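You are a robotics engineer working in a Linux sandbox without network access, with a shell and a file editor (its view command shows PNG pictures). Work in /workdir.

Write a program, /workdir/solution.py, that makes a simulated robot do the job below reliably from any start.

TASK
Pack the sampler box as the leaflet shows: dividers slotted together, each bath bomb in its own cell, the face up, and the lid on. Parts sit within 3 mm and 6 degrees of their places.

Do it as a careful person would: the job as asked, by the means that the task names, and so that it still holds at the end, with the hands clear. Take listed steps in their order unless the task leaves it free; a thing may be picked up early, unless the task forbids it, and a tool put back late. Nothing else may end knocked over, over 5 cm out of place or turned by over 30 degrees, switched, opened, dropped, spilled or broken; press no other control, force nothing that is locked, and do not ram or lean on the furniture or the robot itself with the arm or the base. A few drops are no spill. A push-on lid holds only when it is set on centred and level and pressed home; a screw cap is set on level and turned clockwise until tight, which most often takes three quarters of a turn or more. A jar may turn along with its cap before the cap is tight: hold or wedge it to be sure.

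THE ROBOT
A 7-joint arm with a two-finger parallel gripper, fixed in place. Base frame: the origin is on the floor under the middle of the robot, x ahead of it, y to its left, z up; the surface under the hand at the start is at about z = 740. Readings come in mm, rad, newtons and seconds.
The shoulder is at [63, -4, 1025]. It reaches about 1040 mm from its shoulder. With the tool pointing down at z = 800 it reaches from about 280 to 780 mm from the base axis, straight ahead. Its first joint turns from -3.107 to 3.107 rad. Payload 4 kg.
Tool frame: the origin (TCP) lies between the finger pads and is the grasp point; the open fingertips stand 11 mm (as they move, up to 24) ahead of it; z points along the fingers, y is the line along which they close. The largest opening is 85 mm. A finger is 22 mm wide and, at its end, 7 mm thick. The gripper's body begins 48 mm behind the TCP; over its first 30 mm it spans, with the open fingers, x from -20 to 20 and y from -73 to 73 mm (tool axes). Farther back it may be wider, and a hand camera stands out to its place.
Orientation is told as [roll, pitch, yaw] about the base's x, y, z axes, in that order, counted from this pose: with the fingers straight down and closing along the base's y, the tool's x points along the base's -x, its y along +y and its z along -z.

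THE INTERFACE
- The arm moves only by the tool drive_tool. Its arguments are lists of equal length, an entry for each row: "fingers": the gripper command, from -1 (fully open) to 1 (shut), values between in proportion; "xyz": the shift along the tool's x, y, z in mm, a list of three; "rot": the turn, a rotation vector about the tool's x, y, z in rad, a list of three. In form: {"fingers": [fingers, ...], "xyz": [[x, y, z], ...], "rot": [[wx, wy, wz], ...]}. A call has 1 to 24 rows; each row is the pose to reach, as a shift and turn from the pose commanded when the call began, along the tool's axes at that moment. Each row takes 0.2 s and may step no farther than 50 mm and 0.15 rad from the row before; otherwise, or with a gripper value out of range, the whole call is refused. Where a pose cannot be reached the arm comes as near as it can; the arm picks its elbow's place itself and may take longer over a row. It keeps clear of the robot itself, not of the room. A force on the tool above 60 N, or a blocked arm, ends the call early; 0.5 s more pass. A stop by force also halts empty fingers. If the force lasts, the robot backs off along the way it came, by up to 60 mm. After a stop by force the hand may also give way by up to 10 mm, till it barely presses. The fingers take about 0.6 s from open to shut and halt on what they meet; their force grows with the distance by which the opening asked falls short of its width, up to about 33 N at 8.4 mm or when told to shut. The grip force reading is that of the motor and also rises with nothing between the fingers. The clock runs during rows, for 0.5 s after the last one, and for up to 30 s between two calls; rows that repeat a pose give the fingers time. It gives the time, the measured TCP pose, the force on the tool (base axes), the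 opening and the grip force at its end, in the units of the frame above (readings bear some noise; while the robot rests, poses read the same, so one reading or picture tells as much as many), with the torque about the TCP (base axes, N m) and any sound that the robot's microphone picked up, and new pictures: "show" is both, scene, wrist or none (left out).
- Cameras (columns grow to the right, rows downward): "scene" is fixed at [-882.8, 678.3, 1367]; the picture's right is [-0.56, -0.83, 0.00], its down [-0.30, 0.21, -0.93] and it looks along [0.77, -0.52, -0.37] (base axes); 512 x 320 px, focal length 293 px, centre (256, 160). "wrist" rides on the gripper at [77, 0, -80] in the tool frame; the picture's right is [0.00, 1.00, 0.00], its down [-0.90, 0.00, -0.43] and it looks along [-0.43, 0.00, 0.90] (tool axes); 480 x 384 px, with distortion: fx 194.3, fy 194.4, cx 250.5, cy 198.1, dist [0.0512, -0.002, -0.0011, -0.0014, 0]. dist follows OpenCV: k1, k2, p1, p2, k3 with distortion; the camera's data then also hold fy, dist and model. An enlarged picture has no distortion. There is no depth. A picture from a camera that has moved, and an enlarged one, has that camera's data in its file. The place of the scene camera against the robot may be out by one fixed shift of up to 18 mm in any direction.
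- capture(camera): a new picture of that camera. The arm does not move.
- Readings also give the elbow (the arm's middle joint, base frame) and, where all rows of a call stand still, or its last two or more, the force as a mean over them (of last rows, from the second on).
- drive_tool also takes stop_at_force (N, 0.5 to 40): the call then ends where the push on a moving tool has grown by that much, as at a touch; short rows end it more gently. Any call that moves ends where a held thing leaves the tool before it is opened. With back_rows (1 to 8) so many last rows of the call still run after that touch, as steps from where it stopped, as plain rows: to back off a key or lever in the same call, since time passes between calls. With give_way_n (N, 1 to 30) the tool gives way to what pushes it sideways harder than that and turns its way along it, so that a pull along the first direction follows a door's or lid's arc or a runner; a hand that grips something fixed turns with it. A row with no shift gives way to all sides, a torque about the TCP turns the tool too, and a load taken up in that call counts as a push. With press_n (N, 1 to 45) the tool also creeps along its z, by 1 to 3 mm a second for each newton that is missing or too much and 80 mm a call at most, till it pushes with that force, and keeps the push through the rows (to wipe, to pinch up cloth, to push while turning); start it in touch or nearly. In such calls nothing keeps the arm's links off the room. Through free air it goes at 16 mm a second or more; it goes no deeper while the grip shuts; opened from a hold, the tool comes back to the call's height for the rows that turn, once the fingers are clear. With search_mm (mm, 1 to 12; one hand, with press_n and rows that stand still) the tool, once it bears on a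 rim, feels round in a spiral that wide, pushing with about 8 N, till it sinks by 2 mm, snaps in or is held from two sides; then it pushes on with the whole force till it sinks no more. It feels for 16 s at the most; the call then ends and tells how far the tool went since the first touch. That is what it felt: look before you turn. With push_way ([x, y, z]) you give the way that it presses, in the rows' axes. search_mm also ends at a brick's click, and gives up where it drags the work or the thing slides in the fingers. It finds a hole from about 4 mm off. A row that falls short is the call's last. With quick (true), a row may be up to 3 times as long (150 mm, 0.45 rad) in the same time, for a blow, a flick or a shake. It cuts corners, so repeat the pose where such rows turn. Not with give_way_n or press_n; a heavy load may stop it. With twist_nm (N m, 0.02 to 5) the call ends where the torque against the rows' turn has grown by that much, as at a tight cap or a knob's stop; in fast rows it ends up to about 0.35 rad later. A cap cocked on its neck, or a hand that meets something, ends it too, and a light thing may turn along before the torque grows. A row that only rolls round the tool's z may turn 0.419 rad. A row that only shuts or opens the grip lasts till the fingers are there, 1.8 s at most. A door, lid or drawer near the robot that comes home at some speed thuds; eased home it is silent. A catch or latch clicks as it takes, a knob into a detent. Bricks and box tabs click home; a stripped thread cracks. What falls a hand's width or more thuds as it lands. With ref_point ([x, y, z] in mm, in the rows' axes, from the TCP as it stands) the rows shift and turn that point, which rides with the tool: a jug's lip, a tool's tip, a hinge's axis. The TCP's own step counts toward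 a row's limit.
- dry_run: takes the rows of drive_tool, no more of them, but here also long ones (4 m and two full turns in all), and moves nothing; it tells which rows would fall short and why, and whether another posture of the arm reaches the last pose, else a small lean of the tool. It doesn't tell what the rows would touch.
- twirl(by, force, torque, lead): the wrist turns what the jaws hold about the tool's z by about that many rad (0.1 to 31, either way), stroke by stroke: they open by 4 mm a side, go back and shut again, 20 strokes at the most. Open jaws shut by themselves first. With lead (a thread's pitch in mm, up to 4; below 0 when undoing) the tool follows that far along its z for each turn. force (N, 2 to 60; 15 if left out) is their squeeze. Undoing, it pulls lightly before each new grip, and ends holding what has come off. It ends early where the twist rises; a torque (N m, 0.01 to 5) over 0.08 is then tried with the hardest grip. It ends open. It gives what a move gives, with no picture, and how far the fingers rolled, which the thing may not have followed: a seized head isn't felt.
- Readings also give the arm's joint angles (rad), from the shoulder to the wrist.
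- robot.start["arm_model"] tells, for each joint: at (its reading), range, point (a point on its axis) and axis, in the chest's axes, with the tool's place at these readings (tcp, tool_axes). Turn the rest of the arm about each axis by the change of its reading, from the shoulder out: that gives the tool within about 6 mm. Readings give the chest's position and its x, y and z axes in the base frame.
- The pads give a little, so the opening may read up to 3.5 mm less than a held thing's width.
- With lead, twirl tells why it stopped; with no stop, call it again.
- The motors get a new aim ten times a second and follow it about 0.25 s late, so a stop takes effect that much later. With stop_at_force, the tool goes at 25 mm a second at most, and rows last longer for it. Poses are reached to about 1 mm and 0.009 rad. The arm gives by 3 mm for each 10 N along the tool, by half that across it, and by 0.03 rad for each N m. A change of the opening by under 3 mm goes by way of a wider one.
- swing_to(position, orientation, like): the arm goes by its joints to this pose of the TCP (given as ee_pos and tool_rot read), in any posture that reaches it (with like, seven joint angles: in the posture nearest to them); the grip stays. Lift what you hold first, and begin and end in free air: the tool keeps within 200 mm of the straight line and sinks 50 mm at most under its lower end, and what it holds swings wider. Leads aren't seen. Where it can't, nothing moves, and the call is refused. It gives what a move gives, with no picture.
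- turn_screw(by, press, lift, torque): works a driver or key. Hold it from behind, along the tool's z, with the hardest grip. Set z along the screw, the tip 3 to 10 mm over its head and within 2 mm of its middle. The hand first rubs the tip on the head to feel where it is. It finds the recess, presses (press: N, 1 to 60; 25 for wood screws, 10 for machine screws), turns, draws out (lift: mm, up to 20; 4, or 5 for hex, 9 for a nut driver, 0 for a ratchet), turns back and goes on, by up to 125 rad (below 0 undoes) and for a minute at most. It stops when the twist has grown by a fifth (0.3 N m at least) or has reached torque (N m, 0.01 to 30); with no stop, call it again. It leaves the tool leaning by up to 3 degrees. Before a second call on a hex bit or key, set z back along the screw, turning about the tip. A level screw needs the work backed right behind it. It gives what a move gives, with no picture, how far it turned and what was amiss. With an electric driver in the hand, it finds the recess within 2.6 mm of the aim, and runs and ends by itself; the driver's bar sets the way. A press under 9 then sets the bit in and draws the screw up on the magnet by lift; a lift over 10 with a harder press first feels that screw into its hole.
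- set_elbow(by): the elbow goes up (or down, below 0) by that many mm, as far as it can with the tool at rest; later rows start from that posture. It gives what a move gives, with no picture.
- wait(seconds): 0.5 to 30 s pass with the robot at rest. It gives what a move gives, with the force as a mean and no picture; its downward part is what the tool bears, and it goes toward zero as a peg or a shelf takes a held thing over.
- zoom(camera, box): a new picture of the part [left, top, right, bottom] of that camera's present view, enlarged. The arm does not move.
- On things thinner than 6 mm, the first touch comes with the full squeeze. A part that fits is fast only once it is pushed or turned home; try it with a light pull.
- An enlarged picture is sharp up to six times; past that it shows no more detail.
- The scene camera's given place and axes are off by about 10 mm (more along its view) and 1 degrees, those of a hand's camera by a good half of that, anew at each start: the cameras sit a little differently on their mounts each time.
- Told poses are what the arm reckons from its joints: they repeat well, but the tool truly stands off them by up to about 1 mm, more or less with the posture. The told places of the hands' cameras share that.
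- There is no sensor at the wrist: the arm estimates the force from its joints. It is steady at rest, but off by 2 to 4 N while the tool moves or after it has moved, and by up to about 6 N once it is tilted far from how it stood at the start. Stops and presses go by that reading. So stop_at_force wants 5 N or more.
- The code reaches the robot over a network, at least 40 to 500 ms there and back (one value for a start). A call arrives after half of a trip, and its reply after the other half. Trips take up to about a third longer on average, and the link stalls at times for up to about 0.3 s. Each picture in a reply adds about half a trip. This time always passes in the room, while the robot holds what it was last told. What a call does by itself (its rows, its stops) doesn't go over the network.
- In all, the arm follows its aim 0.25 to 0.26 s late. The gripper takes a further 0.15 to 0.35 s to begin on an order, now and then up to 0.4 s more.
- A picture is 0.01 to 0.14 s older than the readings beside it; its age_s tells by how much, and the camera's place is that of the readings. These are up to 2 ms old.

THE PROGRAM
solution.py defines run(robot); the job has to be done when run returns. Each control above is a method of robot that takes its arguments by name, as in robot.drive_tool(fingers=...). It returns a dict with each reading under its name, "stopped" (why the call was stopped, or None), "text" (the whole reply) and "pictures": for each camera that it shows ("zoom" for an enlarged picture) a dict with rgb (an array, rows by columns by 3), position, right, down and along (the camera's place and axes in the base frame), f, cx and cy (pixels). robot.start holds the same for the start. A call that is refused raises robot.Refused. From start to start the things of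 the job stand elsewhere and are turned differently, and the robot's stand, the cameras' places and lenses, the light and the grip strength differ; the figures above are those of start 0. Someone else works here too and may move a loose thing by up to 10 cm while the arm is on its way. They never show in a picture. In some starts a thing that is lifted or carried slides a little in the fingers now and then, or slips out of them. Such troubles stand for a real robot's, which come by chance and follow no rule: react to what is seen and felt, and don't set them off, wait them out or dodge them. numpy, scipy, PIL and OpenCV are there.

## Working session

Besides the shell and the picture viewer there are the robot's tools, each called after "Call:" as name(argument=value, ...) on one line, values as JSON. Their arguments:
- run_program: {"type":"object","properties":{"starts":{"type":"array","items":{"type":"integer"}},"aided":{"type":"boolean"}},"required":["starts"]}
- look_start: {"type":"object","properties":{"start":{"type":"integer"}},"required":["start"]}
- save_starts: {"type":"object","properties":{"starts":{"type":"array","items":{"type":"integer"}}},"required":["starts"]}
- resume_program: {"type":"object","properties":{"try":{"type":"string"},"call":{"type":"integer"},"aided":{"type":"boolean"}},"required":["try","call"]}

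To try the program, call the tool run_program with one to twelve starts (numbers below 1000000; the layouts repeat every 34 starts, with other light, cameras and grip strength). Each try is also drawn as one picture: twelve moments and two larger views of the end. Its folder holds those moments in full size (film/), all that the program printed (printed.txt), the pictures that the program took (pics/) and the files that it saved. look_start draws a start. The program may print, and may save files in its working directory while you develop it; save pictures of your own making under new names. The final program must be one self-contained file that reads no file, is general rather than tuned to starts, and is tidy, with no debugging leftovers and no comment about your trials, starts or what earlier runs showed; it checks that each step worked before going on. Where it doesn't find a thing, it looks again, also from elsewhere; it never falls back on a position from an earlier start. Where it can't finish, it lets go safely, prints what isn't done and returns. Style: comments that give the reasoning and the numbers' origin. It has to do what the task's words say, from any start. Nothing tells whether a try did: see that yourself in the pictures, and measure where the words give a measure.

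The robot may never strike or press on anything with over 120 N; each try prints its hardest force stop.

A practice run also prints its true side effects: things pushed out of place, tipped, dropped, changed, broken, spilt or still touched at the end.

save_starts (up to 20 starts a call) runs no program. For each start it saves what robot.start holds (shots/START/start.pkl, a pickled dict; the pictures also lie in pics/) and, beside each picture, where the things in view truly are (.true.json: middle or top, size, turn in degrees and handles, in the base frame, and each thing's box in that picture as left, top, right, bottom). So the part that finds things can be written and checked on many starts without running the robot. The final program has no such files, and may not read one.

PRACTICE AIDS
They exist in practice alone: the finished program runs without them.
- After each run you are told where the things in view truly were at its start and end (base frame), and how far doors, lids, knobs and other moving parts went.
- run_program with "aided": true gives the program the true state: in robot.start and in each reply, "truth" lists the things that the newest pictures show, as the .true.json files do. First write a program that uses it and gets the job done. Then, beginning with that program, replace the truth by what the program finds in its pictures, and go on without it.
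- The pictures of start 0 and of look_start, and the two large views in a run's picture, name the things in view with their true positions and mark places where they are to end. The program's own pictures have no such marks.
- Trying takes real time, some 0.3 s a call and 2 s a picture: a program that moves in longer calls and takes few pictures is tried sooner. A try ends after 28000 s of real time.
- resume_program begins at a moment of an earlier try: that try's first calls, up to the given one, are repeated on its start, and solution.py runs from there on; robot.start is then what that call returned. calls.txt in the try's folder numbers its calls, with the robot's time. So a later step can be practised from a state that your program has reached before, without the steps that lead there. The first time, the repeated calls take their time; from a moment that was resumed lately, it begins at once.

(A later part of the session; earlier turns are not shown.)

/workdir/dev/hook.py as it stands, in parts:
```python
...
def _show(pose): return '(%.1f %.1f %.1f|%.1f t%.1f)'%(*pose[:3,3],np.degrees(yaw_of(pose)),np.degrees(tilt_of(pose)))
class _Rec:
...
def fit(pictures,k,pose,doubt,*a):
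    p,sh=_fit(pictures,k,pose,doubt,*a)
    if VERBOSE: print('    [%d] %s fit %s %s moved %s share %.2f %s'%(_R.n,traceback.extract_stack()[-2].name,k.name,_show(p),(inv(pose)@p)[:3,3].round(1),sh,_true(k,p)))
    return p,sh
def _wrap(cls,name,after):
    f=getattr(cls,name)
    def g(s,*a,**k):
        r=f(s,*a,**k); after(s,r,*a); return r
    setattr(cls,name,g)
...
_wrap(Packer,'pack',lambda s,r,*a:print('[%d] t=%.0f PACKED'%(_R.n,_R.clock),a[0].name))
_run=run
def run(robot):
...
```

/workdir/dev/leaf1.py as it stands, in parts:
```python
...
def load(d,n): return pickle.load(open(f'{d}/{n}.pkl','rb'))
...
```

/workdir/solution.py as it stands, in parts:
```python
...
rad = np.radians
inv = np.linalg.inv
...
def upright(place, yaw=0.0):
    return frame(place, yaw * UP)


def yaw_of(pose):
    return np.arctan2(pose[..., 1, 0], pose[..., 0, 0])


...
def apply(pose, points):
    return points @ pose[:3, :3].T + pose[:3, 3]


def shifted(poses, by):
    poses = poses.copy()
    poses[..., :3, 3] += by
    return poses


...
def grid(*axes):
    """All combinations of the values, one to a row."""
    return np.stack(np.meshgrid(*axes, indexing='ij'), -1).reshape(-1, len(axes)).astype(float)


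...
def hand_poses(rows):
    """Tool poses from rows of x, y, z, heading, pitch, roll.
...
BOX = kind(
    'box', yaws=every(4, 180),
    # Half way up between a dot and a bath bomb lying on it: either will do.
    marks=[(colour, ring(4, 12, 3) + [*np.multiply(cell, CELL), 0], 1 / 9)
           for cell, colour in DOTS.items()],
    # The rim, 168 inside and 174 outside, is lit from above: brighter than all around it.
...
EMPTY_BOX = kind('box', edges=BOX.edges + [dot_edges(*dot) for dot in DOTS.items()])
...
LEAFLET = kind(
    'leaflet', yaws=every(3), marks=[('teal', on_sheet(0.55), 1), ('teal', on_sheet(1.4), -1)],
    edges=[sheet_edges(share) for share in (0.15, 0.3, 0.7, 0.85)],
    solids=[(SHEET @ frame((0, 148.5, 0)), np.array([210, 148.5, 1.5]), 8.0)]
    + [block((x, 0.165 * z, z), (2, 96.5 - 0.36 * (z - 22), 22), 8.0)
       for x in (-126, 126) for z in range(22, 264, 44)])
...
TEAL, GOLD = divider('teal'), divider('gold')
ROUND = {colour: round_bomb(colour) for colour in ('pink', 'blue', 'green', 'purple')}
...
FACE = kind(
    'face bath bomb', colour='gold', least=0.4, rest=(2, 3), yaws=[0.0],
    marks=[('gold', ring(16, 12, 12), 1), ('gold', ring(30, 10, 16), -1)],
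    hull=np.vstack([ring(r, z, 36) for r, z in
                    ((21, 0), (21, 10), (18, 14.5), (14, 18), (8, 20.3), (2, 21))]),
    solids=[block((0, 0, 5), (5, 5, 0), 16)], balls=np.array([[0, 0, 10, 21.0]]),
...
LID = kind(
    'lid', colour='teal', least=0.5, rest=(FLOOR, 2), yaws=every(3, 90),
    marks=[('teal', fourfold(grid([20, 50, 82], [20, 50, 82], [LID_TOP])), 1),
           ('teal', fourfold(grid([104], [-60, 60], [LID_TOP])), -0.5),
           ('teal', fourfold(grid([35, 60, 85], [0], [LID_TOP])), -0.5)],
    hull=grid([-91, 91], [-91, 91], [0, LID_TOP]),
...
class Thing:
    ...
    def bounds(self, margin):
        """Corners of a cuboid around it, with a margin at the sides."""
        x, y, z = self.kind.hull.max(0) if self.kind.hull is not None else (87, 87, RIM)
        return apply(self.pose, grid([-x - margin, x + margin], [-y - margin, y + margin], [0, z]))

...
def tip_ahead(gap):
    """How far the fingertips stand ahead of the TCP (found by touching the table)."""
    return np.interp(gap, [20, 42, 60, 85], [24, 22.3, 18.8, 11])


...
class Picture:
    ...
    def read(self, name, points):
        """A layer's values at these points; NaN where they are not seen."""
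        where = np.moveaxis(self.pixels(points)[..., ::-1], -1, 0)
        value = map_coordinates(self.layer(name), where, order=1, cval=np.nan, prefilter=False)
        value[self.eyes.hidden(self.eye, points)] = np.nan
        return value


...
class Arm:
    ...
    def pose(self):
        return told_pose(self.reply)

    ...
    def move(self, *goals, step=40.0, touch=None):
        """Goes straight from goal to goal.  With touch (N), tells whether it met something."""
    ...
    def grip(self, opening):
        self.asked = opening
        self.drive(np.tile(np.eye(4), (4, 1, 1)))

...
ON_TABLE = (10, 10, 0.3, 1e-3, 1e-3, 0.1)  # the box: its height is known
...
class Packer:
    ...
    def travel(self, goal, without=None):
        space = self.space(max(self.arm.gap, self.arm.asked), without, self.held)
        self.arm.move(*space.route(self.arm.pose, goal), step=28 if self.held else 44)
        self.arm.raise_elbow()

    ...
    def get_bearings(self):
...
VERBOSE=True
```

```bash
cd /workdir; cat runs/013_start5/printed.txt | cut -c1-220; ls runs/013_start5; cat dev/lp.py
```

```text
    [12] find_leaflet fit leaflet (735.8 471.2 739.5|-49.0 t0.0) moved [ 1.   3.  -0.5] share 0.34 
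    [15] calibrate fit box (441.6 240.9 736.9|45.7 t0.5) moved [ 5.4  1.8 -3.1] share 0.93 err [ 3.6 12.7 -3.1] yaw 46.0 tilt 0
    [17] calibrate fit box (434.2 234.3 730.4|45.5 t0.3) moved [-2.6 -4.1 -9.6] share 0.91 err [-3.7  6.2 -9.6] yaw 46.0 tilt 0
      [19]  [('out of reach, approached as far as the arm can', 'row 1')] [460.0, 221.2, 1002.1] [-3.6, -1.2, -0.5] 85.1
    [20] calibrate fit box (426.7 225.8 736.8|45.7 t0.5) moved [-3.1  1.5 -3.2] share 0.88 err [-11.2  -2.1  -3.2] yaw 46.0 tilt 0
    [22] calibrate fit box (434.8 219.6 734.2|45.5 t0.5) moved [ 0.6 -6.5 -5.8] share 0.91 err [-3.1 -8.2 -5.8] yaw 46.0 tilt 0
      [24]  [('out of reach, approached as far as the arm can', 'row 1')] [379.8, 91.7, 960.5] [-1.8, -1.3, 0.2] 85.1
    [25] calibrate fit box (445.7 221.4 732.6|45.4 t0.5) moved [ 5.2 -0.1 -7.4] share 0.93 err [ 7.6 -6.4 -7.4] yaw 46.0 tilt 0
      [27]  [('out of reach, approached as far as the arm can', 'row 1')] [508.8, 269.1, 972.2] [-2.0, -3.5, -1.5] 85.1
    [28] calibrate fit box (442.4 219.0 734.0|45.8 t0.6) moved [-5.2 -1.8 -6. ] share 0.93 err [ 4.2 -8.9 -6. ] yaw 46.0 tilt 0
    [30] calibrate fit box (445.7 230.0 730.7|45.7 t0.5) moved [-5.7 -2.7 -9.3] share 0.90 err [ 7.5  1.9 -9.3] yaw 46.0 tilt 0
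    [30] find_leaflet fit leaflet (743.4 481.3 740.0|-48.3 t0.1) moved [-0.5 -1.5  0.3] share 0.52 
bearings t=64 mount [-1.8 -5.1 -8.3] box (438.4 229.1 739.7|45.8 t0.0) leaflet (743.4 481.3 740.0|-48.3 t0.1) [('lid', 0.94, 745, 134), ('face', 0.72, 178, 365), ('pink', 0.86, 241, 410), ('pink', 0.84, 469, 404), ('blue
      [33]  [('out of reach, approached as far as the arm can', 'row 1')] [584.6, 45.2, 880.5] [-2.3, -1.9, 1.3] 85.1
    [34] examine fit teal divider (635.1 -5.2 743.6|140.6 t0.0) moved [-1.6  0.1 -0.1] share 1.00 err [ 0.1  0.8 -0.4] yaw -40.0 tilt 0
    [36] pick fit teal divider (634.5 -4.8 743.5|140.6 t0.0) moved [ 0.7  0.  -0.1] share 1.00 err [-0.5  1.2 -0.5] yaw -40.0 tilt 0
  [39] picked teal divider (635 -5 819 h-39 p0 r-0) gap 2.9 q3 0.23
    [41] measure_held fit teal divider (438.0 229.4 806.1|-134.1 t0.2) moved [-0.7  0.1 -0.3] share 1.00 err [-0.   0.4 -0.9] yaw 46.0 tilt 0
    [41] measure_box fit box (438.3 228.9 739.5|45.8 t0.0) moved [-0.2 -0.  -0.2] share 1.00 err [ 0.3  0.9 -0.5] yaw 46.0 tilt 0
  [45] put (417 248 815 h46 p0 r-0) q3 -0.15
      [47] stopped in row 13: the force on the tool changed by as much   [418.2, 249.2, 795.6] [-3.6, -1.4, 2.3] 0.0
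  pressed -0.1
    [50] measure_box fit box (438.3 229.4 739.4|45.7 t0.0) moved [ 0.4  0.3 -0.2] share 1.00 err [ 0.3  0.4 -0.6] yaw 46.0 tilt 0
    [50] check fit teal divider (418.1 249.2 743.8|45.7 t0.0) moved [-0.  -0.   0.1] share 0.78 err [ 0.1  1.2 -0.2] yaw 46.0 tilt 0
   check [-0.  -0.   0.1] 0.78
[50] t=110 PACKED teal divider
    [52] examine fit teal divider (613.9 -30.3 743.6|140.6 t0.0) moved [ 2.   0.7 -0.1] share 1.00 err [-0.1  0.7 -0.4] yaw -40.0 tilt 0
    [54] pick fit teal divider (613.7 -30.1 743.5|140.6 t0.0) moved [ 0.3 -0.  -0.1] share 1.00 err [-0.3  0.9 -0.5] yaw -40.0 tilt 0
  [57] picked teal divider (613 -30 818 h-40 p-0 r0) gap 2.9 q3 0.19
    [59] measure_held fit teal divider (437.9 230.2 803.9|-134.1 t0.3) moved [-0.6 -0.  -0.2] share 1.00 err [-0.1  0.2 -1.1] yaw 46.0 tilt 0
    [59] measure_box fit box (438.4 229.4 739.4|45.7 t0.0) moved [-0.  -0.  -0.2] share 1.00 err [ 0.4  0.4 -0.6] yaw 46.0 tilt 0
      [61] stopped in row 18: the force on the tool changed by as much   [458.3, 209.5, 781.9] [-2.9, -3.5, 1.3] 2.9
  [63] put (459 209 817 h45 p-0 r0) q3 -0.19
      [65] stopped in row 15: the force on the tool changed by as much   [458.9, 209.4, 795.6] [-2.4, -2.2, 2.0] 0.0
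  pressed -0.1
    [68] measure_box fit box (438.2 229.8 739.4|45.4 t0.0) moved [ 0.2  0.4 -0.2] share 1.00 err [ 0.2  0.8 -0.6] yaw 45.0 tilt 0
    [68] check fit teal divider (459.1 209.5 742.7|45.3 t0.0) moved [ 0.2 -0.8 -1. ] share 0.77 err [ 0.1 -0.5 -1.3] yaw 45.0 tilt 0
   check [ 0.2 -0.8 -1. ] 0.77
[68] t=148 PACKED teal divider
    [70] examine fit gold divider (676.9 46.3 743.7|140.6 t0.0) moved [-1.2 -0.2  0. ] share 0.92 err [-0.1  1.3 -0.3] yaw -40.0 tilt 0
    [72] pick fit gold divider (676.8 46.3 743.6|140.6 t0.0) moved [ 0.1  0.  -0.1] share 0.90 err [-0.2  1.3 -0.4] yaw -40.0 tilt 0
  [75] picked gold divider (677 46 818 h-40 p0 r-0) gap 2.9 q3 0.18
    [77] measure_held fit gold divider (457.7 249.3 805.1|135.8 t0.2) moved [-0.6 -0.2 -0. ] share 1.00 err [-0.2  0.3  0.1] yaw -45.0 tilt 0
    [77] measure_box fit box (438.2 229.9 739.3|45.3 t0.0) moved [ 0.   0.1 -0.4] share 1.00 err [ 0.2  0.9 -0.7] yaw 45.0 tilt 0
      [79] stopped in row 18: the force on the tool changed by as much   [457.0, 251.0, 782.3] [-2.9, -2.3, 1.9] 2.9
  [81] put (457 251 817 h-45 p0 r0) q3 0.20
      [83] stopped in row 15: the force on the tool changed by as much   [458.6, 250.6, 795.3] [-1.6, -0.7, 2.7] 0.0
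  pressed -0.4
    [86] measure_box fit box (438.2 230.1 739.4|45.4 t0.0) moved [ 0.2  0.1 -0.3] share 1.00 err [ 0.2  1.2 -0.6] yaw 45.0 tilt 0
    [86] check fit gold divider (458.5 251.1 744.2|135.1 t0.0) moved [ 0.3 -0.8  0.6] share 0.96 err [0.5 0.1 0.2] yaw -45.0 tilt 0
   check [ 0.3 -0.8  0.6] 0.96
[86] t=185 PACKED gold divider
    [88] examine fit gold divider (656.6 20.1 743.7|140.6 t0.0) moved [1.1 0.6 0. ] share 0.97 err [ 0.6  0.1 -0.3] yaw -40.0 tilt 0
    [90] pick fit gold divider (655.7 20.8 743.5|140.6 t0.0) moved [ 1.2  0.1 -0.1] share 0.97 err [-0.3  0.8 -0.5] yaw -40.0 tilt 0
  [93] picked gold divider (656 22 818 h-39 p-0 r0) gap 2.9 q3 0.18
    [95] measure_held fit gold divider (418.3 209.6 805.7|135.7 t0.1) moved [-0.3 -0.3 -0. ] share 1.00 err [-0.6  0.6 -1.3] yaw -45.0 tilt 0
    [95] measure_box fit box (437.8 230.2 739.4|45.4 t0.0) moved [-0.3  0.3 -0.2] share 1.00 err [-0.2  1.2 -0.6] yaw 45.0 tilt 0
      [97] stopped in row 18: the force on the tool changed by as much   [417.8, 210.5, 781.3] [-2.2, -1.8, 2.2] 2.9
  [99] put (418 210 816 h-45 p-0 r0) q3 0.20
      [101] stopped in row 15: the force on the tool changed by as much   [419.0, 210.5, 795.8] [-2.2, -0.5, 1.4] 0.0
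  pressed 0.1
    [104] measure_box fit box (438.2 230.1 739.6|45.4 t0.0) moved [ 0.2 -0.3 -0.1] share 1.00 err [ 0.2  1.1 -0.4] yaw 45.0 tilt 0
    [104] check fit gold divider (418.8 210.3 744.9|135.1 t0.0) moved [-0.1 -0.6  1.3] share 0.97 err [-0.2  0.3  0.9] yaw -45.0 tilt 0
   check [-0.1 -0.6  1.3] 0.97
[104] t=220 PACKED gold divider
    [106] examine fit pink bath bomb (242.1 410.2 745.9|0.0 t0.0) moved [4.2 3.3 4.2] share 1.00 err [-0.9  1.2  1.9] yaw 144.0 tilt 0
    [108] pick fit pink bath bomb (242.5 410.4 742.7|-0.0 t0.0) moved [ 0.4  0.2 -3.1] share 0.96 err [-0.5  1.4 -1.3] yaw 144.0 tilt 0
  [111] picked pink bath bomb (242 411 802 h60 p0 r0) gap 34.9 q3 -0.25
    [113] measure_held fit pink bath bomb (356.2 228.8 806.2|-14.7 t0.4) moved [-1.7 -0.7 -1.2] share 0.91 err [-0.8 -0.1 -2.8] yaw 129.0 tilt 1
    [113] measure_box fit box (438.2 230.1 739.6|45.4 t0.0) moved [ 0.   0.  -0.1] share 0.89 err [ 0.2  1.1 -0.4] yaw 45.0 tilt 0
      [115] stopped in row 13: the force on the tool changed by as much   [360.0, 229.8, 802.4] [-3.2, -1.3, 3.1] 34.9
pink bath bomb: it does not go in
    [118] measure_held fit pink bath bomb (356.3 228.9 804.5|-14.6 t0.3) moved [-1.1 -0.5 -0.9] share 0.88 err [-2.6 -0.1 -3.5] yaw 129.0 tilt 1
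    [118] measure_box fit box (437.9 230.4 739.5|45.3 t0.0) moved [-0.1  0.4 -0.1] share 0.92 err [-0.1  1.4 -0.5] yaw 45.0 tilt 0
  [122] put (361 231 825 h45 p-0 r0) q3 -0.21
    [124] measure_box fit box (432.0 230.8 739.4|45.3 t0.0) moved [-3.8  4.5 -0.3] share 1.00 err [ 0.   0.8 -0.6] yaw 45.0 tilt 0
    [124] check fit pink bath bomb (357.7 229.9 743.9|45.3 t0.0) moved [ 3.7 -4.5  0.3] share 0.89 err [ 0.7  0.9 -0.1] yaw 130.0 tilt 0
   check [ 3.7 -4.5  0.3] 0.89
pink bath bomb: it did not come to lie in its place (0.0)
      [128]  [('out of reach, approached as far as the arm can', 'row 1')] [339.5, 163.2, 858.0] [-1.8, -0.4, 0.0] 46.7
    [129] examine fit pink bath bomb (356.6 229.7 748.9|0.0 t0.0) moved [-1.1  2.7  7.2] share 1.00 err [-0.4  0.7  4.9] yaw 130.0 tilt 0
    [131] pick fit pink bath bomb (356.5 230.3 743.5|0.0 t0.0) moved [-0.1  0.7 -5.4] share 0.67 err [-0.5  1.3 -0.5] yaw 130.0 tilt 0
      [132] stopped in row 8: the force on the tool changed by as much a  [356.8, 229.5, 803.9] [-3.9, -1.2, 0.9] 52.8
pink bath bomb: the fingers met something on the way to it
      [136]  [('out of reach, approached as far as the arm can', 'row 1')] [357.2, 162.6, 857.9] [-1.6, -0.8, 0.5] 60.8
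    [137] examine fit pink bath bomb (355.3 229.4 748.8|0.0 t0.0) moved [-1.2  5.1  7.1] share 1.00 err [-0.7  0.4  4.8] yaw 130.0 tilt 0
pink bath bomb: the hand finds no room for it
    [141] examine fit pink bath bomb (355.3 229.3 748.8|-0.0 t0.0) moved [3.  2.9 7.1] share 1.00 err [-0.7  0.3  4.8] yaw 130.0 tilt 0
pink bath bomb: the hand finds no room for it
    [145] examine fit pink bath bomb (355.3 229.1 748.9|-0.0 t0.0) moved [3.  2.8 7.3] share 1.00 err [-0.7  0.1  4.9] yaw 130.0 tilt 0
pink bath bomb: the hand finds no room for it
Traceback (most recent call last):
  File "solution.py", line 1242, in run
    try: _run(_R)
         ~~~~^^^^
  File "solution.py", line 1193, in run
    if not packer.attempt(its_kind.name, packer.pack, its_kind, spot):
           ~~~~~~~~~~~~~~^^^^^^^^^^^^^^^^^^^^^^^^^^^^^^^^^^^^^^^^^^^^
  File "solution.py", line 1181, in attempt
    self.recover()
    ~~~~~~~~~~~~^^
  File "solution.py", line 1168, in recover
    arm.grip(max(arm.asked, arm.gap + 8))
    ~~~~~~~~^^^^^^^^^^^^^^^^^^^^^^^^^^^^^
  File "solution.py", line 655, in grip
    self.drive(np.tile(np.eye(4), (4, 1, 1)))
    ~~~~~~~~~~^^^^^^^^^^^^^^^^^^^^^^^^^^^^^^^
  File "solution.py", line 629, in drive
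    self.reply = self.robot.drive_tool(
                 ~~~~~~~~~~~~~~~~~~~~~^
  File "solution.py", line 1208, in call
    r=getattr(s._r,name)(**kw); s.log.append((name,kw,r)); s.clock=r.get('clock',s.clock)
Refused: -1.0094117647058827 is not a number from -1 to 1

calls 146 pictures 39 clock 288.4 cpu 13
calls.txt
film
film.png
log.pkl
pics
printed.txt
solution.py
import sys,pickle,cv2,numpy as np,glob
d=glob.glob(f'/workdir/runs/{sys.argv[1]}*')[0]; cols=int(sys.argv[2]); sc=float(sys.argv[3]); L=pickle.load(open(d+'/log.pkl','rb')); ims=[]
for n in sys.argv[4:]:
    n=int(n)
    while not L[n][2].get('pictures'): n-=1
    i=cv2.imdecode(list(L[n][2]['pictures'].values())[-1]['rgb'],1)[:,:,::-1].copy(); cv2.putText(i,str(n),(3,14),0,.5,(0,0,255),1); ims.append(i)
while len(ims)%cols: ims.append(np.zeros_like(ims[0]))
m=np.vstack([np.hstack(ims[i:i+cols]) for i in range(0,len(ims),cols)])
cv2.imwrite('/workdir/pics/m.png',cv2.resize(m,None,fx=sc,fy=sc,interpolation=cv2.INTER_CUBIC if sc>1 else cv2.INTER_AREA))
```

```bash
cd /workdir; cat > dev/ls.py <<'E'
import sys,pickle,glob,numpy as np
d=sorted(glob.glob(f'/workdir/runs/{sys.argv[1]}*'))[0]; L=pickle.load(open(d+'/log.pkl','rb'))
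for n in range(int(sys.argv[2]),min(int(sys.argv[3])+1,len(L))):
    name,kw,r=L[n]
    extra={k:v for k,v in kw.items() if k not in('fingers','xyz','rot')}
    print(n,name,len(kw.get('xyz',[])),'ask %.0f'%((1-kw['fingers'][-1])*42.5) if 'fingers' in kw else '',np.round(kw['xyz'][-1],1).tolist() if 'xyz' in kw else '',extra or '','|',r.get('clock'),r.get('ee_pos'),r.get('tool_rot'),'F',r.get('force'),'T',r.get('torque'),'gap',r.get('finger_gap'),r.get('grip_force'),(r.get('stopped') or '')[:40])
E
python3 dev/ls.py 013 108 124; python3 dev/lp.py 013_start5 2 1.6 113 118 124 131; ls runs
```

```text
108 zoom 0   {'camera': 'wrist', 'box': [182, 161, 321, 271]} | None None None F None T None gap None None 
109 drive_tool 10 ask 52 [0.4, 0.5, 37.7] {'stop_at_force': 8} | 230.9 [242.2, 410.6, 787.4] [-0.004, 0.002, -2.095] F [-3.0, -0.8, 1.8] T [0.13, -0.4, -0.08] gap 52.5 0.1 
110 drive_tool 4 ask 27 [0.0, 0.0, 0.0]  | 232.9 [242.3, 410.7, 787.6] [-0.004, 0.002, -2.095] F [-2.8, -1.1, 0.9] T [0.18, -0.43, -0.08] gap 34.9 29.2 
111 drive_tool 3 ask 27 [0.0, -0.1, -15.0]  | 234.2 [241.9, 410.7, 802.5] [-0.004, 0.004, -2.095] F [-3.9, -0.7, 0.7] T [0.1, -0.63, -0.04] gap 34.9 28.8 
112 drive_tool 12 ask 27 [-98.3, 191.3, -49.2]  | 237.3 [358.2, 229.4, 852.2] [0.002, 0.0, -2.351] F [-2.5, -1.4, 0.1] T [0.21, -0.4, 0.05] gap 34.9 29.1 
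113 capture 0   {'camera': 'wrist'} | None None None F None T None gap None None 
114 drive_tool 3 ask 27 [1.8, 1.1, 17.5]  | 238.9 [360.5, 230.3, 833.9] [0.002, -0.001, -2.349] F [-2.8, 1.1, 0.3] T [-0.02, -0.46, 0.0] gap 34.9 29.0 
115 drive_tool 17 ask 27 [-0.4, -0.0, 44.7] {'stop_at_force': 8} | 242.2 [360.0, 229.8, 802.4] [-0.01, 0.003, -2.351] F [-3.2, -1.3, 3.1] T [0.22, -0.56, 0.0] gap 34.9 28.7 stopped in row 13: the force on the tool
116 drive_tool 7 ask 27 [0.1, -0.4, -45.0]  | 244.3 [360.5, 230.3, 848.1] [-0.008, 0.005, -2.349] F [-2.5, -2.3, -1.9] T [0.44, -0.36, -0.12] gap 34.9 28.4 
117 drive_tool 4 ask 27 [-0.5, 0.1, -3.6]  | 245.8 [359.9, 229.5, 851.4] [-0.007, -0.003, -2.349] F [-1.6, -0.9, 0.3] T [0.12, -0.22, -0.14] gap 34.9 28.8 
118 capture 0   {'camera': 'wrist'} | None None None F None T None gap None None 
119 drive_tool 3 ask 27 [1.6, 0.3, 15.8]  | 247.4 [361.0, 229.9, 835.5] [-0.002, 0.007, -2.351] F [-0.7, -2.6, 1.0] T [0.46, -0.22, -0.03] gap 34.9 29.4 
120 drive_tool 17 ask 27 [0.2, -0.2, 45.4] {'stop_at_force': 8} | 251.5 [360.9, 230.7, 789.4] [0.0, -0.002, -2.351] F [-1.7, -0.5, -0.8] T [0.09, -0.41, -0.1] gap 34.9 28.8 
121 drive_tool 4 ask 39 [0.0, 0.0, 0.0]  | 253.2 [361.0, 231.5, 791.1] [-0.007, -0.003, -2.351] F [-4.2, 0.2, 2.7] T [0.21, -0.67, -0.12] gap 38.7 0.1 
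122 drive_tool 7 ask 39 [0.0, 0.0, -35.0]  | 255.3 [361.1, 230.8, 825.0] [-0.005, -0.004, -2.351] F [-2.9, 0.0, 0.4] T [0.1, -0.45, -0.07] gap 38.7 0.0 
123 drive_tool 5 ask 39 [-15.9, 54.3, -57.6]  | 257.1 [389.2, 181.1, 882.3] [0.0, 0.178, -2.359] F [-3.0, -2.3, 1.3] T [0.43, -0.29, 0.0] gap 38.7 0.0 
124 zoom 0   {'camera': 'wrist', 'box': [107, 12, 396, 242]} | None None None F None T None gap None None 
002_start1
004_start0
005_start0
006_start17
006_start19
006_start5
006_start9
007_start5
008_start5
009_start5
010_start5
011_start5
012_start5
013_start5
```

View /workdir/pics/m.png

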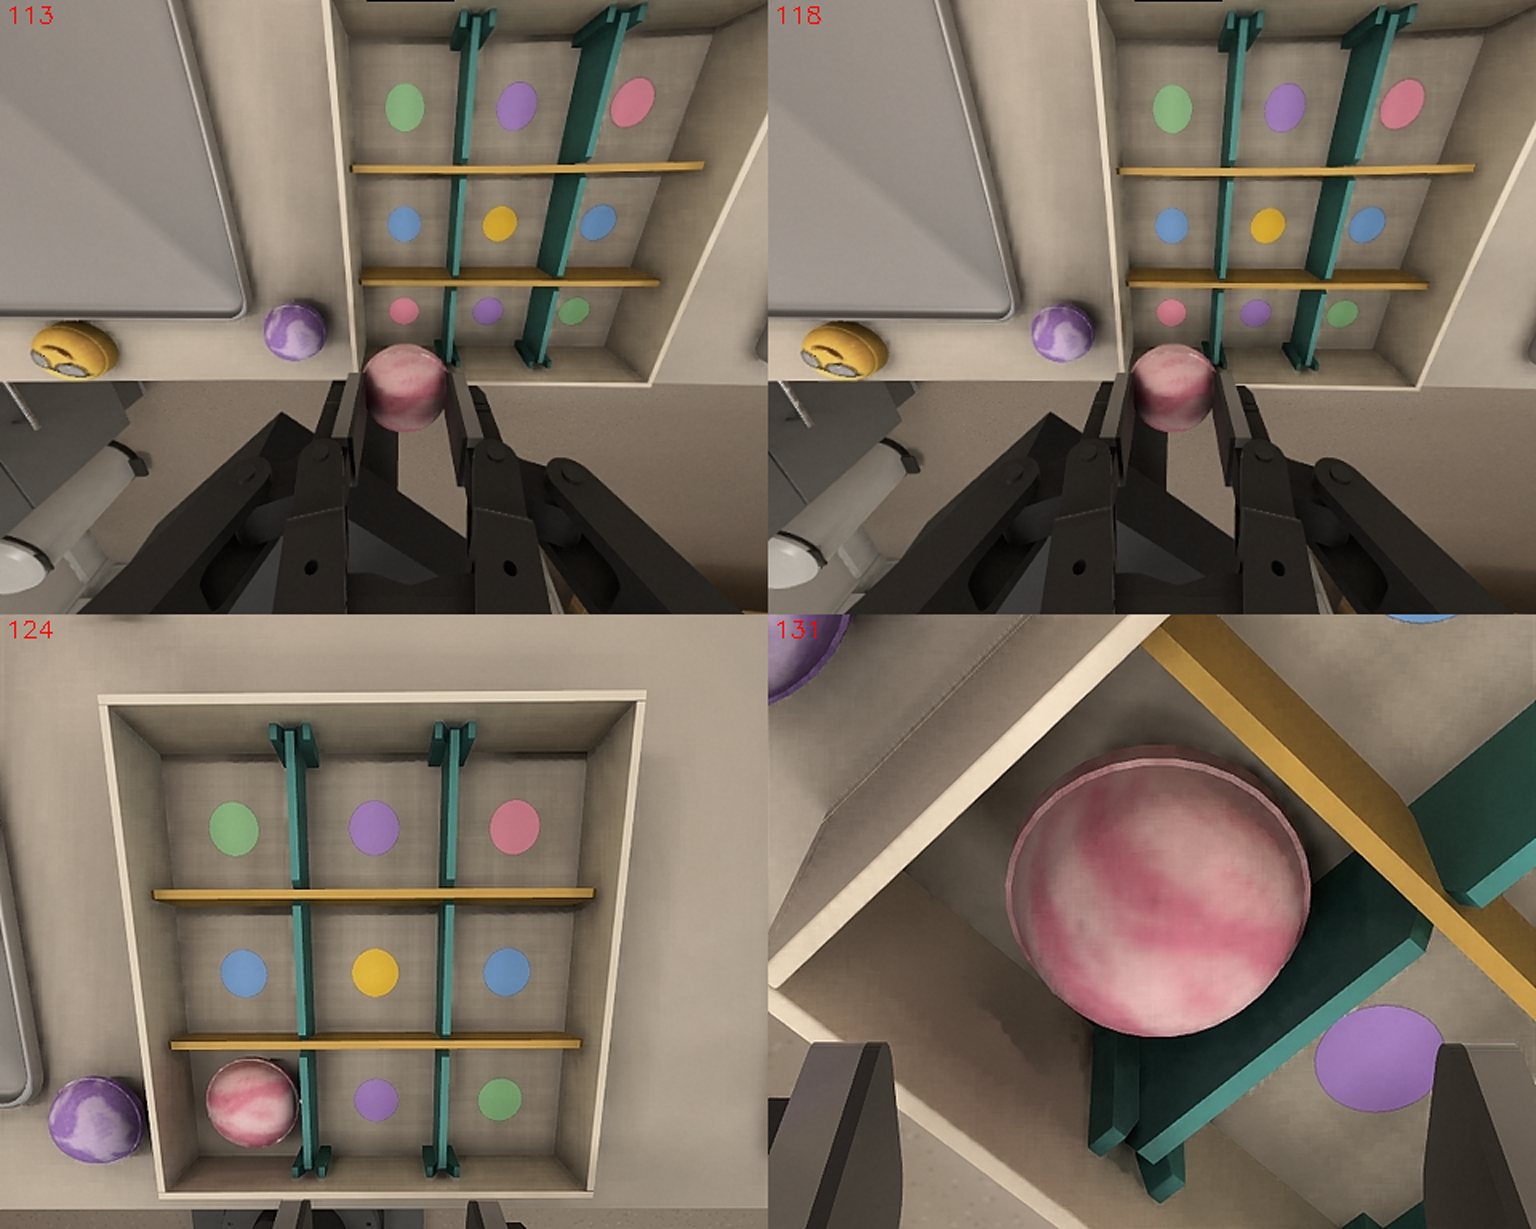

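```bash
cd /workdir; python3 - <<'E'
s=open('dev/hook.py').read()
i=s.index('_run=run')
s=s[:i]+'''
import io
_KINDS=[BOX,EMPTY_BOX,LEAFLET,TEAL,GOLD,FACE,LID,*ROUND.values()]
class _P(pickle.Pickler):
    def persistent_id(s,o):
        if o is _R: return -1
        for i,k in enumerate(_KINDS):
            if o is k: return i
class _U(pickle.Unpickler):
    def persistent_load(s,i): return _R if i<0 else _KINDS[i]
    def find_class(s,m,n): return globals()[n] if n in ('Packer','Arm','Eyes','Thing','Picture') else super().find_class(m,n)
_STATES={}
def _save(p):
    import sys,types
    m=sys.modules.setdefault(Packer.__module__,types.ModuleType(Packer.__module__))
    for c in (Packer,Arm,Eyes,Thing,Picture): setattr(m,c.__name__,c)
    b=io.BytesIO(); _P(b).dump(p); _STATES[_R.n]=b.getvalue()
def _before(cls,name):
    f=getattr(cls,name)
    def g(s,*a,**k):
        _save(s); return f(s,*a,**k)
    setattr(cls,name,g)
_before(Packer,'pack'); _before(Packer,'put')
_wrap(Packer,'get_bearings',lambda s,r:_save(s))
RESUME=None; EXPERIMENT=None; VERBOSE=True
_run=run
def run(robot):
    global _R
    _R=_Rec(robot); t0=_time.process_time()
    try:
        if RESUME or EXPERIMENT:
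            if RESUME:
                import glob
                S=pickle.load(open(glob.glob('/workdir/runs/%s*'%RESUME[0])[0]+'/states.pkl','rb'))
                p=_U(io.BytesIO(S[RESUME[1]])).load(); _R.n=RESUME[1]; _R.log*=RESUME[1]+1
            else:
                p=Packer(_R); p.get_bearings()
            (EXPERIMENT or Packer.finish)(p)
        else: _run(_R)
    except Exception: print(traceback.format_exc()[-1500:])
    print('calls',_R.n,'pictures',sum(1 for l in _R.log if l[2].get('pictures')),'clock',_R.clock,'cpu %.0f'%(_time.process_time()-t0))
    for l in _R.log:
        for p in (l[2].get('pictures') or {}).values():
            if l[0]!='start' : p['rgb']=cv2.imencode('.png',p['rgb'])[1]
    pickle.dump(_R.log,open('log.pkl','wb')); pickle.dump(_STATES,open('states.pkl','wb'))
'''
open('dev/hook.py','w').write(s)
E
cat > dev/mk.sh <<'E'
#!/bin/bash
# usage: mk.sh [extra python] [experiment file] -> solution.py with the dev hook
cd /workdir; cat src/[a-e]_*.py dev/hook.py $2 > solution.py; [ -n "$1" ] && echo "$1" >> solution.py; python3 -m py_compile solution.py && wc -l solution.py
E
cat > dev/x1.py <<'E'
def EXPERIMENT(p):
    arm=p.arm
    def hand(y,tip): return p.box.pose@hand_poses([0,y,tip+tip_ahead(36),0,0,0])[0]
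    arm.grip(36)
    def look():
        arm.move(shifted(hand(0,110),p.box.pose[:3,0]*-60))
        pic=arm.look(p.box.bounds(20)); pose=fit([pic],EMPTY_BOX,p.box.pose,ON_TABLE,(12,9,6,4,2.5,1.5))[0]; p.box.pose=upright((*pose[:2,3],p.table),yaw_of(pose))
    p.travel(hand(0,110)); look()
    side=1
    for d in (2,2,6,6,10,10,15,15,20,20,25,25,30,35):
        y=side*(84-18-22)
        arm.move(hand(y,60),hand(y,46-d),step=15)
        arm.move(hand(side*(84-18-7+3),46-d),step=2); at=arm.pose; gap=arm.gap
        arm.move(hand(y,46-d),hand(y,60),step=10)
        look()
        loc=inv(p.box.pose)@at
        print('depth %.1f side %d gap %.1f thickness %.2f'%(46-(loc[2,3]-tip_ahead(gap)),side,gap,84-abs(loc[1,3])-gap/2),_show(p.box.pose))
        side=-side
    arm.move(shifted(hand(-28,75),p.box.pose[:3,0]*0))
    arm.look(apply(p.box.pose,grid([65,87],[-45,-10],[4,46])))
    arm.move(p.box.pose@hand_poses([10,-25,85,rad(50),rad(40),0])[0])
    arm.look(apply(p.box.pose,grid([65,87],[15,40],[4,46])))
E
dev/mk.sh "VERBOSE=False" dev/x1.py
```

```text
1305 solution.py
```

Call:
run_program(starts=[5], aided=true)

```text
start 5: the program ran to its end; ended at 212 s after 109 calls; force stops 0; side effects: none; picture: runs/014_start5/film.png
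truly, at the start (base frame, mm): sampler box middle [438.0, 228.0, 763.0], turned 46.0 degrees; card divider middle [614.0, -31.0, 758.0], turned -40.0 degrees; card divider middle [635.0, -6.0, 758.0], turned -40.0 degrees; card divider middle [656.0, 19.0, 758.0], turned -40.0 degrees; card divider middle [677.0, 45.0, 758.0], turned -40.0 degrees; mini bath bomb middle [470.0, 404.0, 758.0], turned 98.0 degrees; mini bath bomb middle [486.0, 631.0, 758.0], turned -14.0 degrees; mini bath bomb middle [541.0, 440.0, 758.0], turned 144.0 degrees; mini bath bomb middle [301.0, 272.0, 758.0], turned 143.0 degrees; mini face bath bomb middle [179.0, 365.0, 751.0], turned -13.0 degrees; mini bath bomb middle [165.0, 641.0, 758.0], turned 24.0 degrees; mini bath bomb middle [80.0, 590.0, 758.0], turned -113.0 degrees; mini bath bomb middle [591.0, 395.0, 758.0], turned 52.0 degrees; mini bath bomb middle [243.0, 409.0, 762.0], turned 144.0 degrees; sampler lid middle [755.0, 140.0, 765.0], turned -40.0 degrees; divider pan middle [707.0, 82.0, 747.0], turned -40.0 degrees
truly, at the end (base frame, mm): sampler box middle [442.0, 221.0, 763.0], turned 45.0 degrees; card divider middle [614.0, -31.0, 758.0], turned -40.0 degrees; card divider middle [635.0, -6.0, 758.0], turned -40.0 degrees; mini bath bomb middle [470.0, 404.0, 758.0], turned 98.0 degrees; mini bath bomb middle [486.0, 631.0, 758.0], turned -14.0 degrees; mini bath bomb middle [541.0, 440.0, 758.0], turned 144.0 degrees; mini bath bomb middle [301.0, 272.0, 758.0], turned 143.0 degrees; mini face bath bomb middle [179.0, 365.0, 751.0], turned -13.0 degrees; mini bath bomb middle [165.0, 641.0, 758.0], turned 24.0 degrees; mini bath bomb middle [80.0, 590.0, 758.0], turned -113.0 degrees; mini bath bomb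 middle [591.0, 395.0, 758.0], turned 52.0 degrees; mini bath bomb middle [243.0, 409.0, 762.0], turned 144.0 degrees; sampler lid middle [755.0, 140.0, 765.0], turned -40.0 degrees; divider pan middle [707.0, 82.0, 747.0], turned -40.0 degrees; bath bomb pan middle [296.0, 487.0, 745.0], turned -45.0 degrees; sampler leaflet middle [741.0, 477.0, 873.0], turned -48.0 degrees
      [19]  [('out of reach, approached as far as the arm can', 'row 1')] [460.7, 220.8, 1001.2] [-3.6, -1.6, -0.3] 85.1
      [24]  [('out of reach, approached as far as the arm can', 'row 1')] [378.8, 91.5, 960.1] [-1.2, -0.5, 1.6] 85.1
      [27]  [('out of reach, approached as far as the arm can', 'row 1')] [509.6, 269.4, 973.4] [-2.4, -3.8, -0.7] 85.1
bearings t=64 mount [-1.6 -5.3 -8.4] box (438.4 229.1 739.7|45.8 t0.0) leaflet (743.1 481.4 740.1|-48.2 t0.1) [('lid', 0.94, 745, 134), ('face', 0.72, 181, 365), ('pink', 0.86, 241, 410), ('pink', 0.85, 469, 404), ('blue', 0.89, 484, 629), ('blue', 0.88, 589, 392), ('blue', 0.53, 406, 905), ('gree', 0.82, 79, 590), ('gree', 0.79, 541, 443), ('purp', 0.93, 301, 272), ('purp', 0.93, 166, 641), ('teal', 0.37, 634, -4), ('teal', 0.33, 616, -31), ('gold', 0.5, 676, 44), ('gold', 0.42, 655, 20)]
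depth 0.7 side 1 gap 36.5 thickness -8.41 (446.8 219.0 739.7|45.5 t0.0)
depth 2.0 side -1 gap 35.8 thickness 6.12 (447.9 217.5 739.7|45.5 t0.0)
depth 5.4 side 1 gap 35.8 thickness 7.79 (445.5 220.3 739.7|45.5 t0.0)
depth 5.4 side -1 gap 35.8 thickness 6.72 (447.0 218.5 739.7|45.6 t0.0)
depth 9.6 side 1 gap 35.8 thickness 13.50 (439.7 225.4 739.7|45.4 t0.0)
depth 9.3 side -1 gap 35.8 thickness 12.93 (445.8 219.5 739.7|45.6 t0.0)
depth 14.6 side 1 gap 35.8 thickness 14.27 (437.9 226.2 739.7|45.4 t0.0)
depth 14.9 side -1 gap 35.8 thickness 13.61 (444.3 219.1 739.7|45.6 t0.0)
depth 19.7 side 1 gap 35.8 thickness 14.31 (436.8 226.4 739.7|45.6 t0.0)
depth 19.7 side -1 gap 35.8 thickness 13.21 (443.1 220.1 739.7|45.6 t0.0)
depth 24.6 side 1 gap 35.8 thickness 14.32 (436.0 227.4 739.7|45.6 t0.0)
depth 25.0 side -1 gap 35.8 thickness 13.61 (441.8 221.0 739.7|45.6 t0.0)
depth 29.3 side 1 gap 35.8 thickness 14.55 (434.7 228.6 739.7|45.8 t0.0)
depth 34.9 side -1 gap 35.8 thickness 14.42 (442.3 221.5 739.7|45.7 t0.0)
calls 109 pictures 30 clock 211.8 cpu 9
```

```bash
cd /workdir; python3 dev/lp.py 014_start5 2 1.6 107 109; cat > dev/x1.py <<'E'
def EXPERIMENT(p):
    arm=p.arm
    def hand(y,tip,h=0): return p.box.pose@hand_poses([0,y,tip+tip_ahead(36),rad(h),0,0])[0]
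    arm.grip(36)
    def look():
        arm.move(shifted(hand(0,110),p.box.pose[:3,0]*-60))
        pic=arm.look(p.box.bounds(20)); pose=fit([pic],EMPTY_BOX,p.box.pose,ON_TABLE,(12,9,6,4,2.5,1.5))[0]; p.box.pose=upright((*pose[:2,3],p.table),yaw_of(pose))
    p.travel(hand(0,110)); look()
    side=1
    for d,h in [(7,0),(7.7,0),(8.4,0),(9.1,0),(4,45),(4,45),(12,45),(12,45),(19,45),(19,45),(16,22),(16,22),(16,68),(16,68),(16,90),(16,90),(4,90),(4,90)]:
        y=side*(84-18-24); c,s=np.cos(rad(h)),np.sin(rad(h))
        arm.move(hand(y,60,h),hand(y,46-d,h),step=15)
        arm.move(hand(side*(84-25*c-11*s+3),46-d,h),step=3); at=arm.pose; gap=arm.gap
        arm.move(hand(y,46-d,h),hand(y,60,h),step=10)
        look()
        loc=inv(p.box.pose)@at; sup=84-abs(loc[1,3])
        print('depth %.1f h %d side %d support %.2f pad alone %.2f  halfwidth if 14 thick %.1f'%(46-(loc[2,3]-tip_ahead(gap)),h,side,sup,(gap/2+7)*c+11*s,(sup-(gap/2+13.8)*c)/max(s,1e-3)),_show(p.box.pose))
        side=-side
E
dev/mk.sh "VERBOSE=False; RESUME=('014',30)" dev/x1.py
```

```text
1301 solution.py
```

View /workdir/pics/m.png

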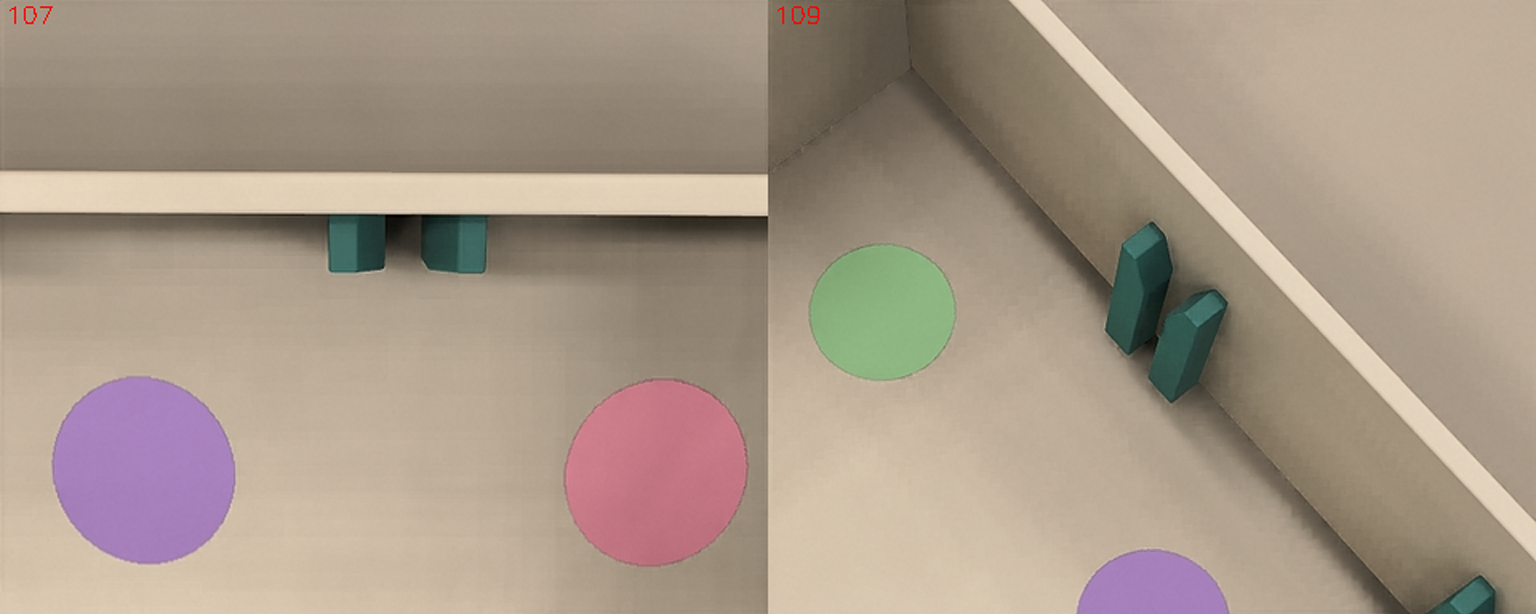

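Call:
resume_program(try="014_start5", call=30)

```text
start 5: the program ran to its end; ended at 261 s after 95 calls; force stops 0; side effects: none; picture: runs/015_start5/film.png
truly, at the start (base frame, mm): sampler box middle [438.0, 228.0, 763.0], turned 46.0 degrees; card divider middle [614.0, -31.0, 758.0], turned -40.0 degrees; card divider middle [635.0, -6.0, 758.0], turned -40.0 degrees; card divider middle [656.0, 19.0, 758.0], turned -40.0 degrees; card divider middle [677.0, 45.0, 758.0], turned -40.0 degrees; mini bath bomb middle [470.0, 404.0, 758.0], turned 98.0 degrees; mini bath bomb middle [486.0, 631.0, 758.0], turned -14.0 degrees; mini bath bomb middle [541.0, 440.0, 758.0], turned 144.0 degrees; mini bath bomb middle [301.0, 272.0, 758.0], turned 143.0 degrees; mini face bath bomb middle [179.0, 365.0, 751.0], turned -13.0 degrees; mini bath bomb middle [165.0, 641.0, 758.0], turned 24.0 degrees; mini bath bomb middle [80.0, 590.0, 758.0], turned -113.0 degrees; mini bath bomb middle [591.0, 395.0, 758.0], turned 52.0 degrees; mini bath bomb middle [243.0, 409.0, 762.0], turned 144.0 degrees; sampler lid middle [755.0, 140.0, 765.0], turned -40.0 degrees; divider pan middle [707.0, 82.0, 747.0], turned -40.0 degrees
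truly, at the end (base frame, mm): sampler box middle [436.0, 231.0, 763.0], turned 43.0 degrees; card divider middle [614.0, -31.0, 758.0], turned -40.0 degrees; card divider middle [635.0, -6.0, 758.0], turned -40.0 degrees; card divider middle [656.0, 19.0, 758.0], turned -40.0 degrees; card divider middle [677.0, 45.0, 758.0], turned -40.0 degrees; mini bath bomb middle [470.0, 404.0, 758.0], turned 98.0 degrees; mini bath bomb middle [486.0, 631.0, 758.0], turned -14.0 degrees; mini bath bomb middle [541.0, 440.0, 758.0], turned 144.0 degrees; mini bath bomb middle [301.0, 272.0, 758.0], turned 143.0 degrees; mini face bath bomb middle [179.0, 365.0, 751.0], turned -13.0 degrees; mini bath bomb middle [165.0, 641.0, 758.0], turned 24.0 degrees; mini bath bomb middle [80.0, 590.0, 758.0], turned -113.0 degrees; mini bath bomb middle [591.0, 395.0, 758.0], turned 52.0 degrees; mini bath bomb middle [243.0, 409.0, 762.0], turned 144.0 degrees; sampler lid middle [755.0, 140.0, 765.0], turned -40.0 degrees; bath bomb pan middle [296.0, 487.0, 745.0], turned -45.0 degrees
depth 6.0 h 0 side 1 support 28.96 pad alone 25.25  halfwidth if 14 thick -3088.8 (433.5 234.1 739.7|45.8 t0.0)
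depth 7.1 h 0 side -1 support 29.75 pad alone 24.90  halfwidth if 14 thick -1950.7 (439.4 228.2 739.7|45.9 t0.0)
depth 8.2 h 0 side 1 support 31.51 pad alone 24.90  halfwidth if 14 thick -191.4 (432.6 234.3 739.7|46.0 t0.0)
depth 9.1 h 0 side -1 support 30.64 pad alone 24.90  halfwidth if 14 thick -1057.7 (438.6 228.0 739.7|46.0 t0.0)
depth 3.5 h 45 side 1 support 25.85 pad alone 25.39  halfwidth if 14 thick 4.9 (435.6 229.8 739.7|46.1 t0.0)
depth 4.0 h 45 side -1 support 25.04 pad alone 25.39  halfwidth if 14 thick 3.7 (437.5 228.3 739.7|45.8 t0.0)
depth 11.9 h 45 side 1 support 27.26 pad alone 25.39  halfwidth if 14 thick 6.9 (433.5 231.6 739.7|45.3 t0.0)
depth 12.0 h 45 side -1 support 26.86 pad alone 25.39  halfwidth if 14 thick 6.3 (436.6 229.1 739.7|44.9 t0.0)
depth 19.2 h 45 side 1 support 27.24 pad alone 25.39  halfwidth if 14 thick 6.8 (433.2 232.2 739.7|44.4 t0.0)
depth 18.9 h 45 side -1 support 26.61 pad alone 25.39  halfwidth if 14 thick 5.9 (436.1 229.8 739.7|44.1 t0.0)
depth 15.9 h 22 side 1 support 32.30 pad alone 27.21  halfwidth if 14 thick 7.8 (431.3 234.9 739.7|43.7 t0.0)
depth 15.8 h 22 side -1 support 31.71 pad alone 27.21  halfwidth if 14 thick 6.2 (436.6 229.4 739.7|43.2 t0.0)
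depth 16.0 h 68 side 1 support 19.62 pad alone 19.53  halfwidth if 14 thick 8.4 (434.6 231.5 739.7|42.8 t0.0)
depth 15.9 h 68 side -1 support 19.18 pad alone 19.53  halfwidth if 14 thick 7.9 (436.6 229.4 739.7|42.5 t0.0)
depth 16.4 h 90 side 1 support 11.54 pad alone 11.00  halfwidth if 14 thick 11.5 (434.1 232.4 739.7|42.5 t0.0)
depth 15.5 h 90 side -1 support 10.40 pad alone 11.00  halfwidth if 14 thick 10.4 (436.1 231.2 739.7|42.5 t0.0)
depth 3.5 h 90 side 1 support 11.49 pad alone 11.00  halfwidth if 14 thick 11.5 (434.0 233.6 739.7|42.7 t0.0)
depth 4.0 h 90 side -1 support 10.45 pad alone 11.00  halfwidth if 14 thick 10.4 (436.1 231.8 739.7|43.1 t0.0)
calls 125 pictures 50 clock 261.0 cpu 2
```

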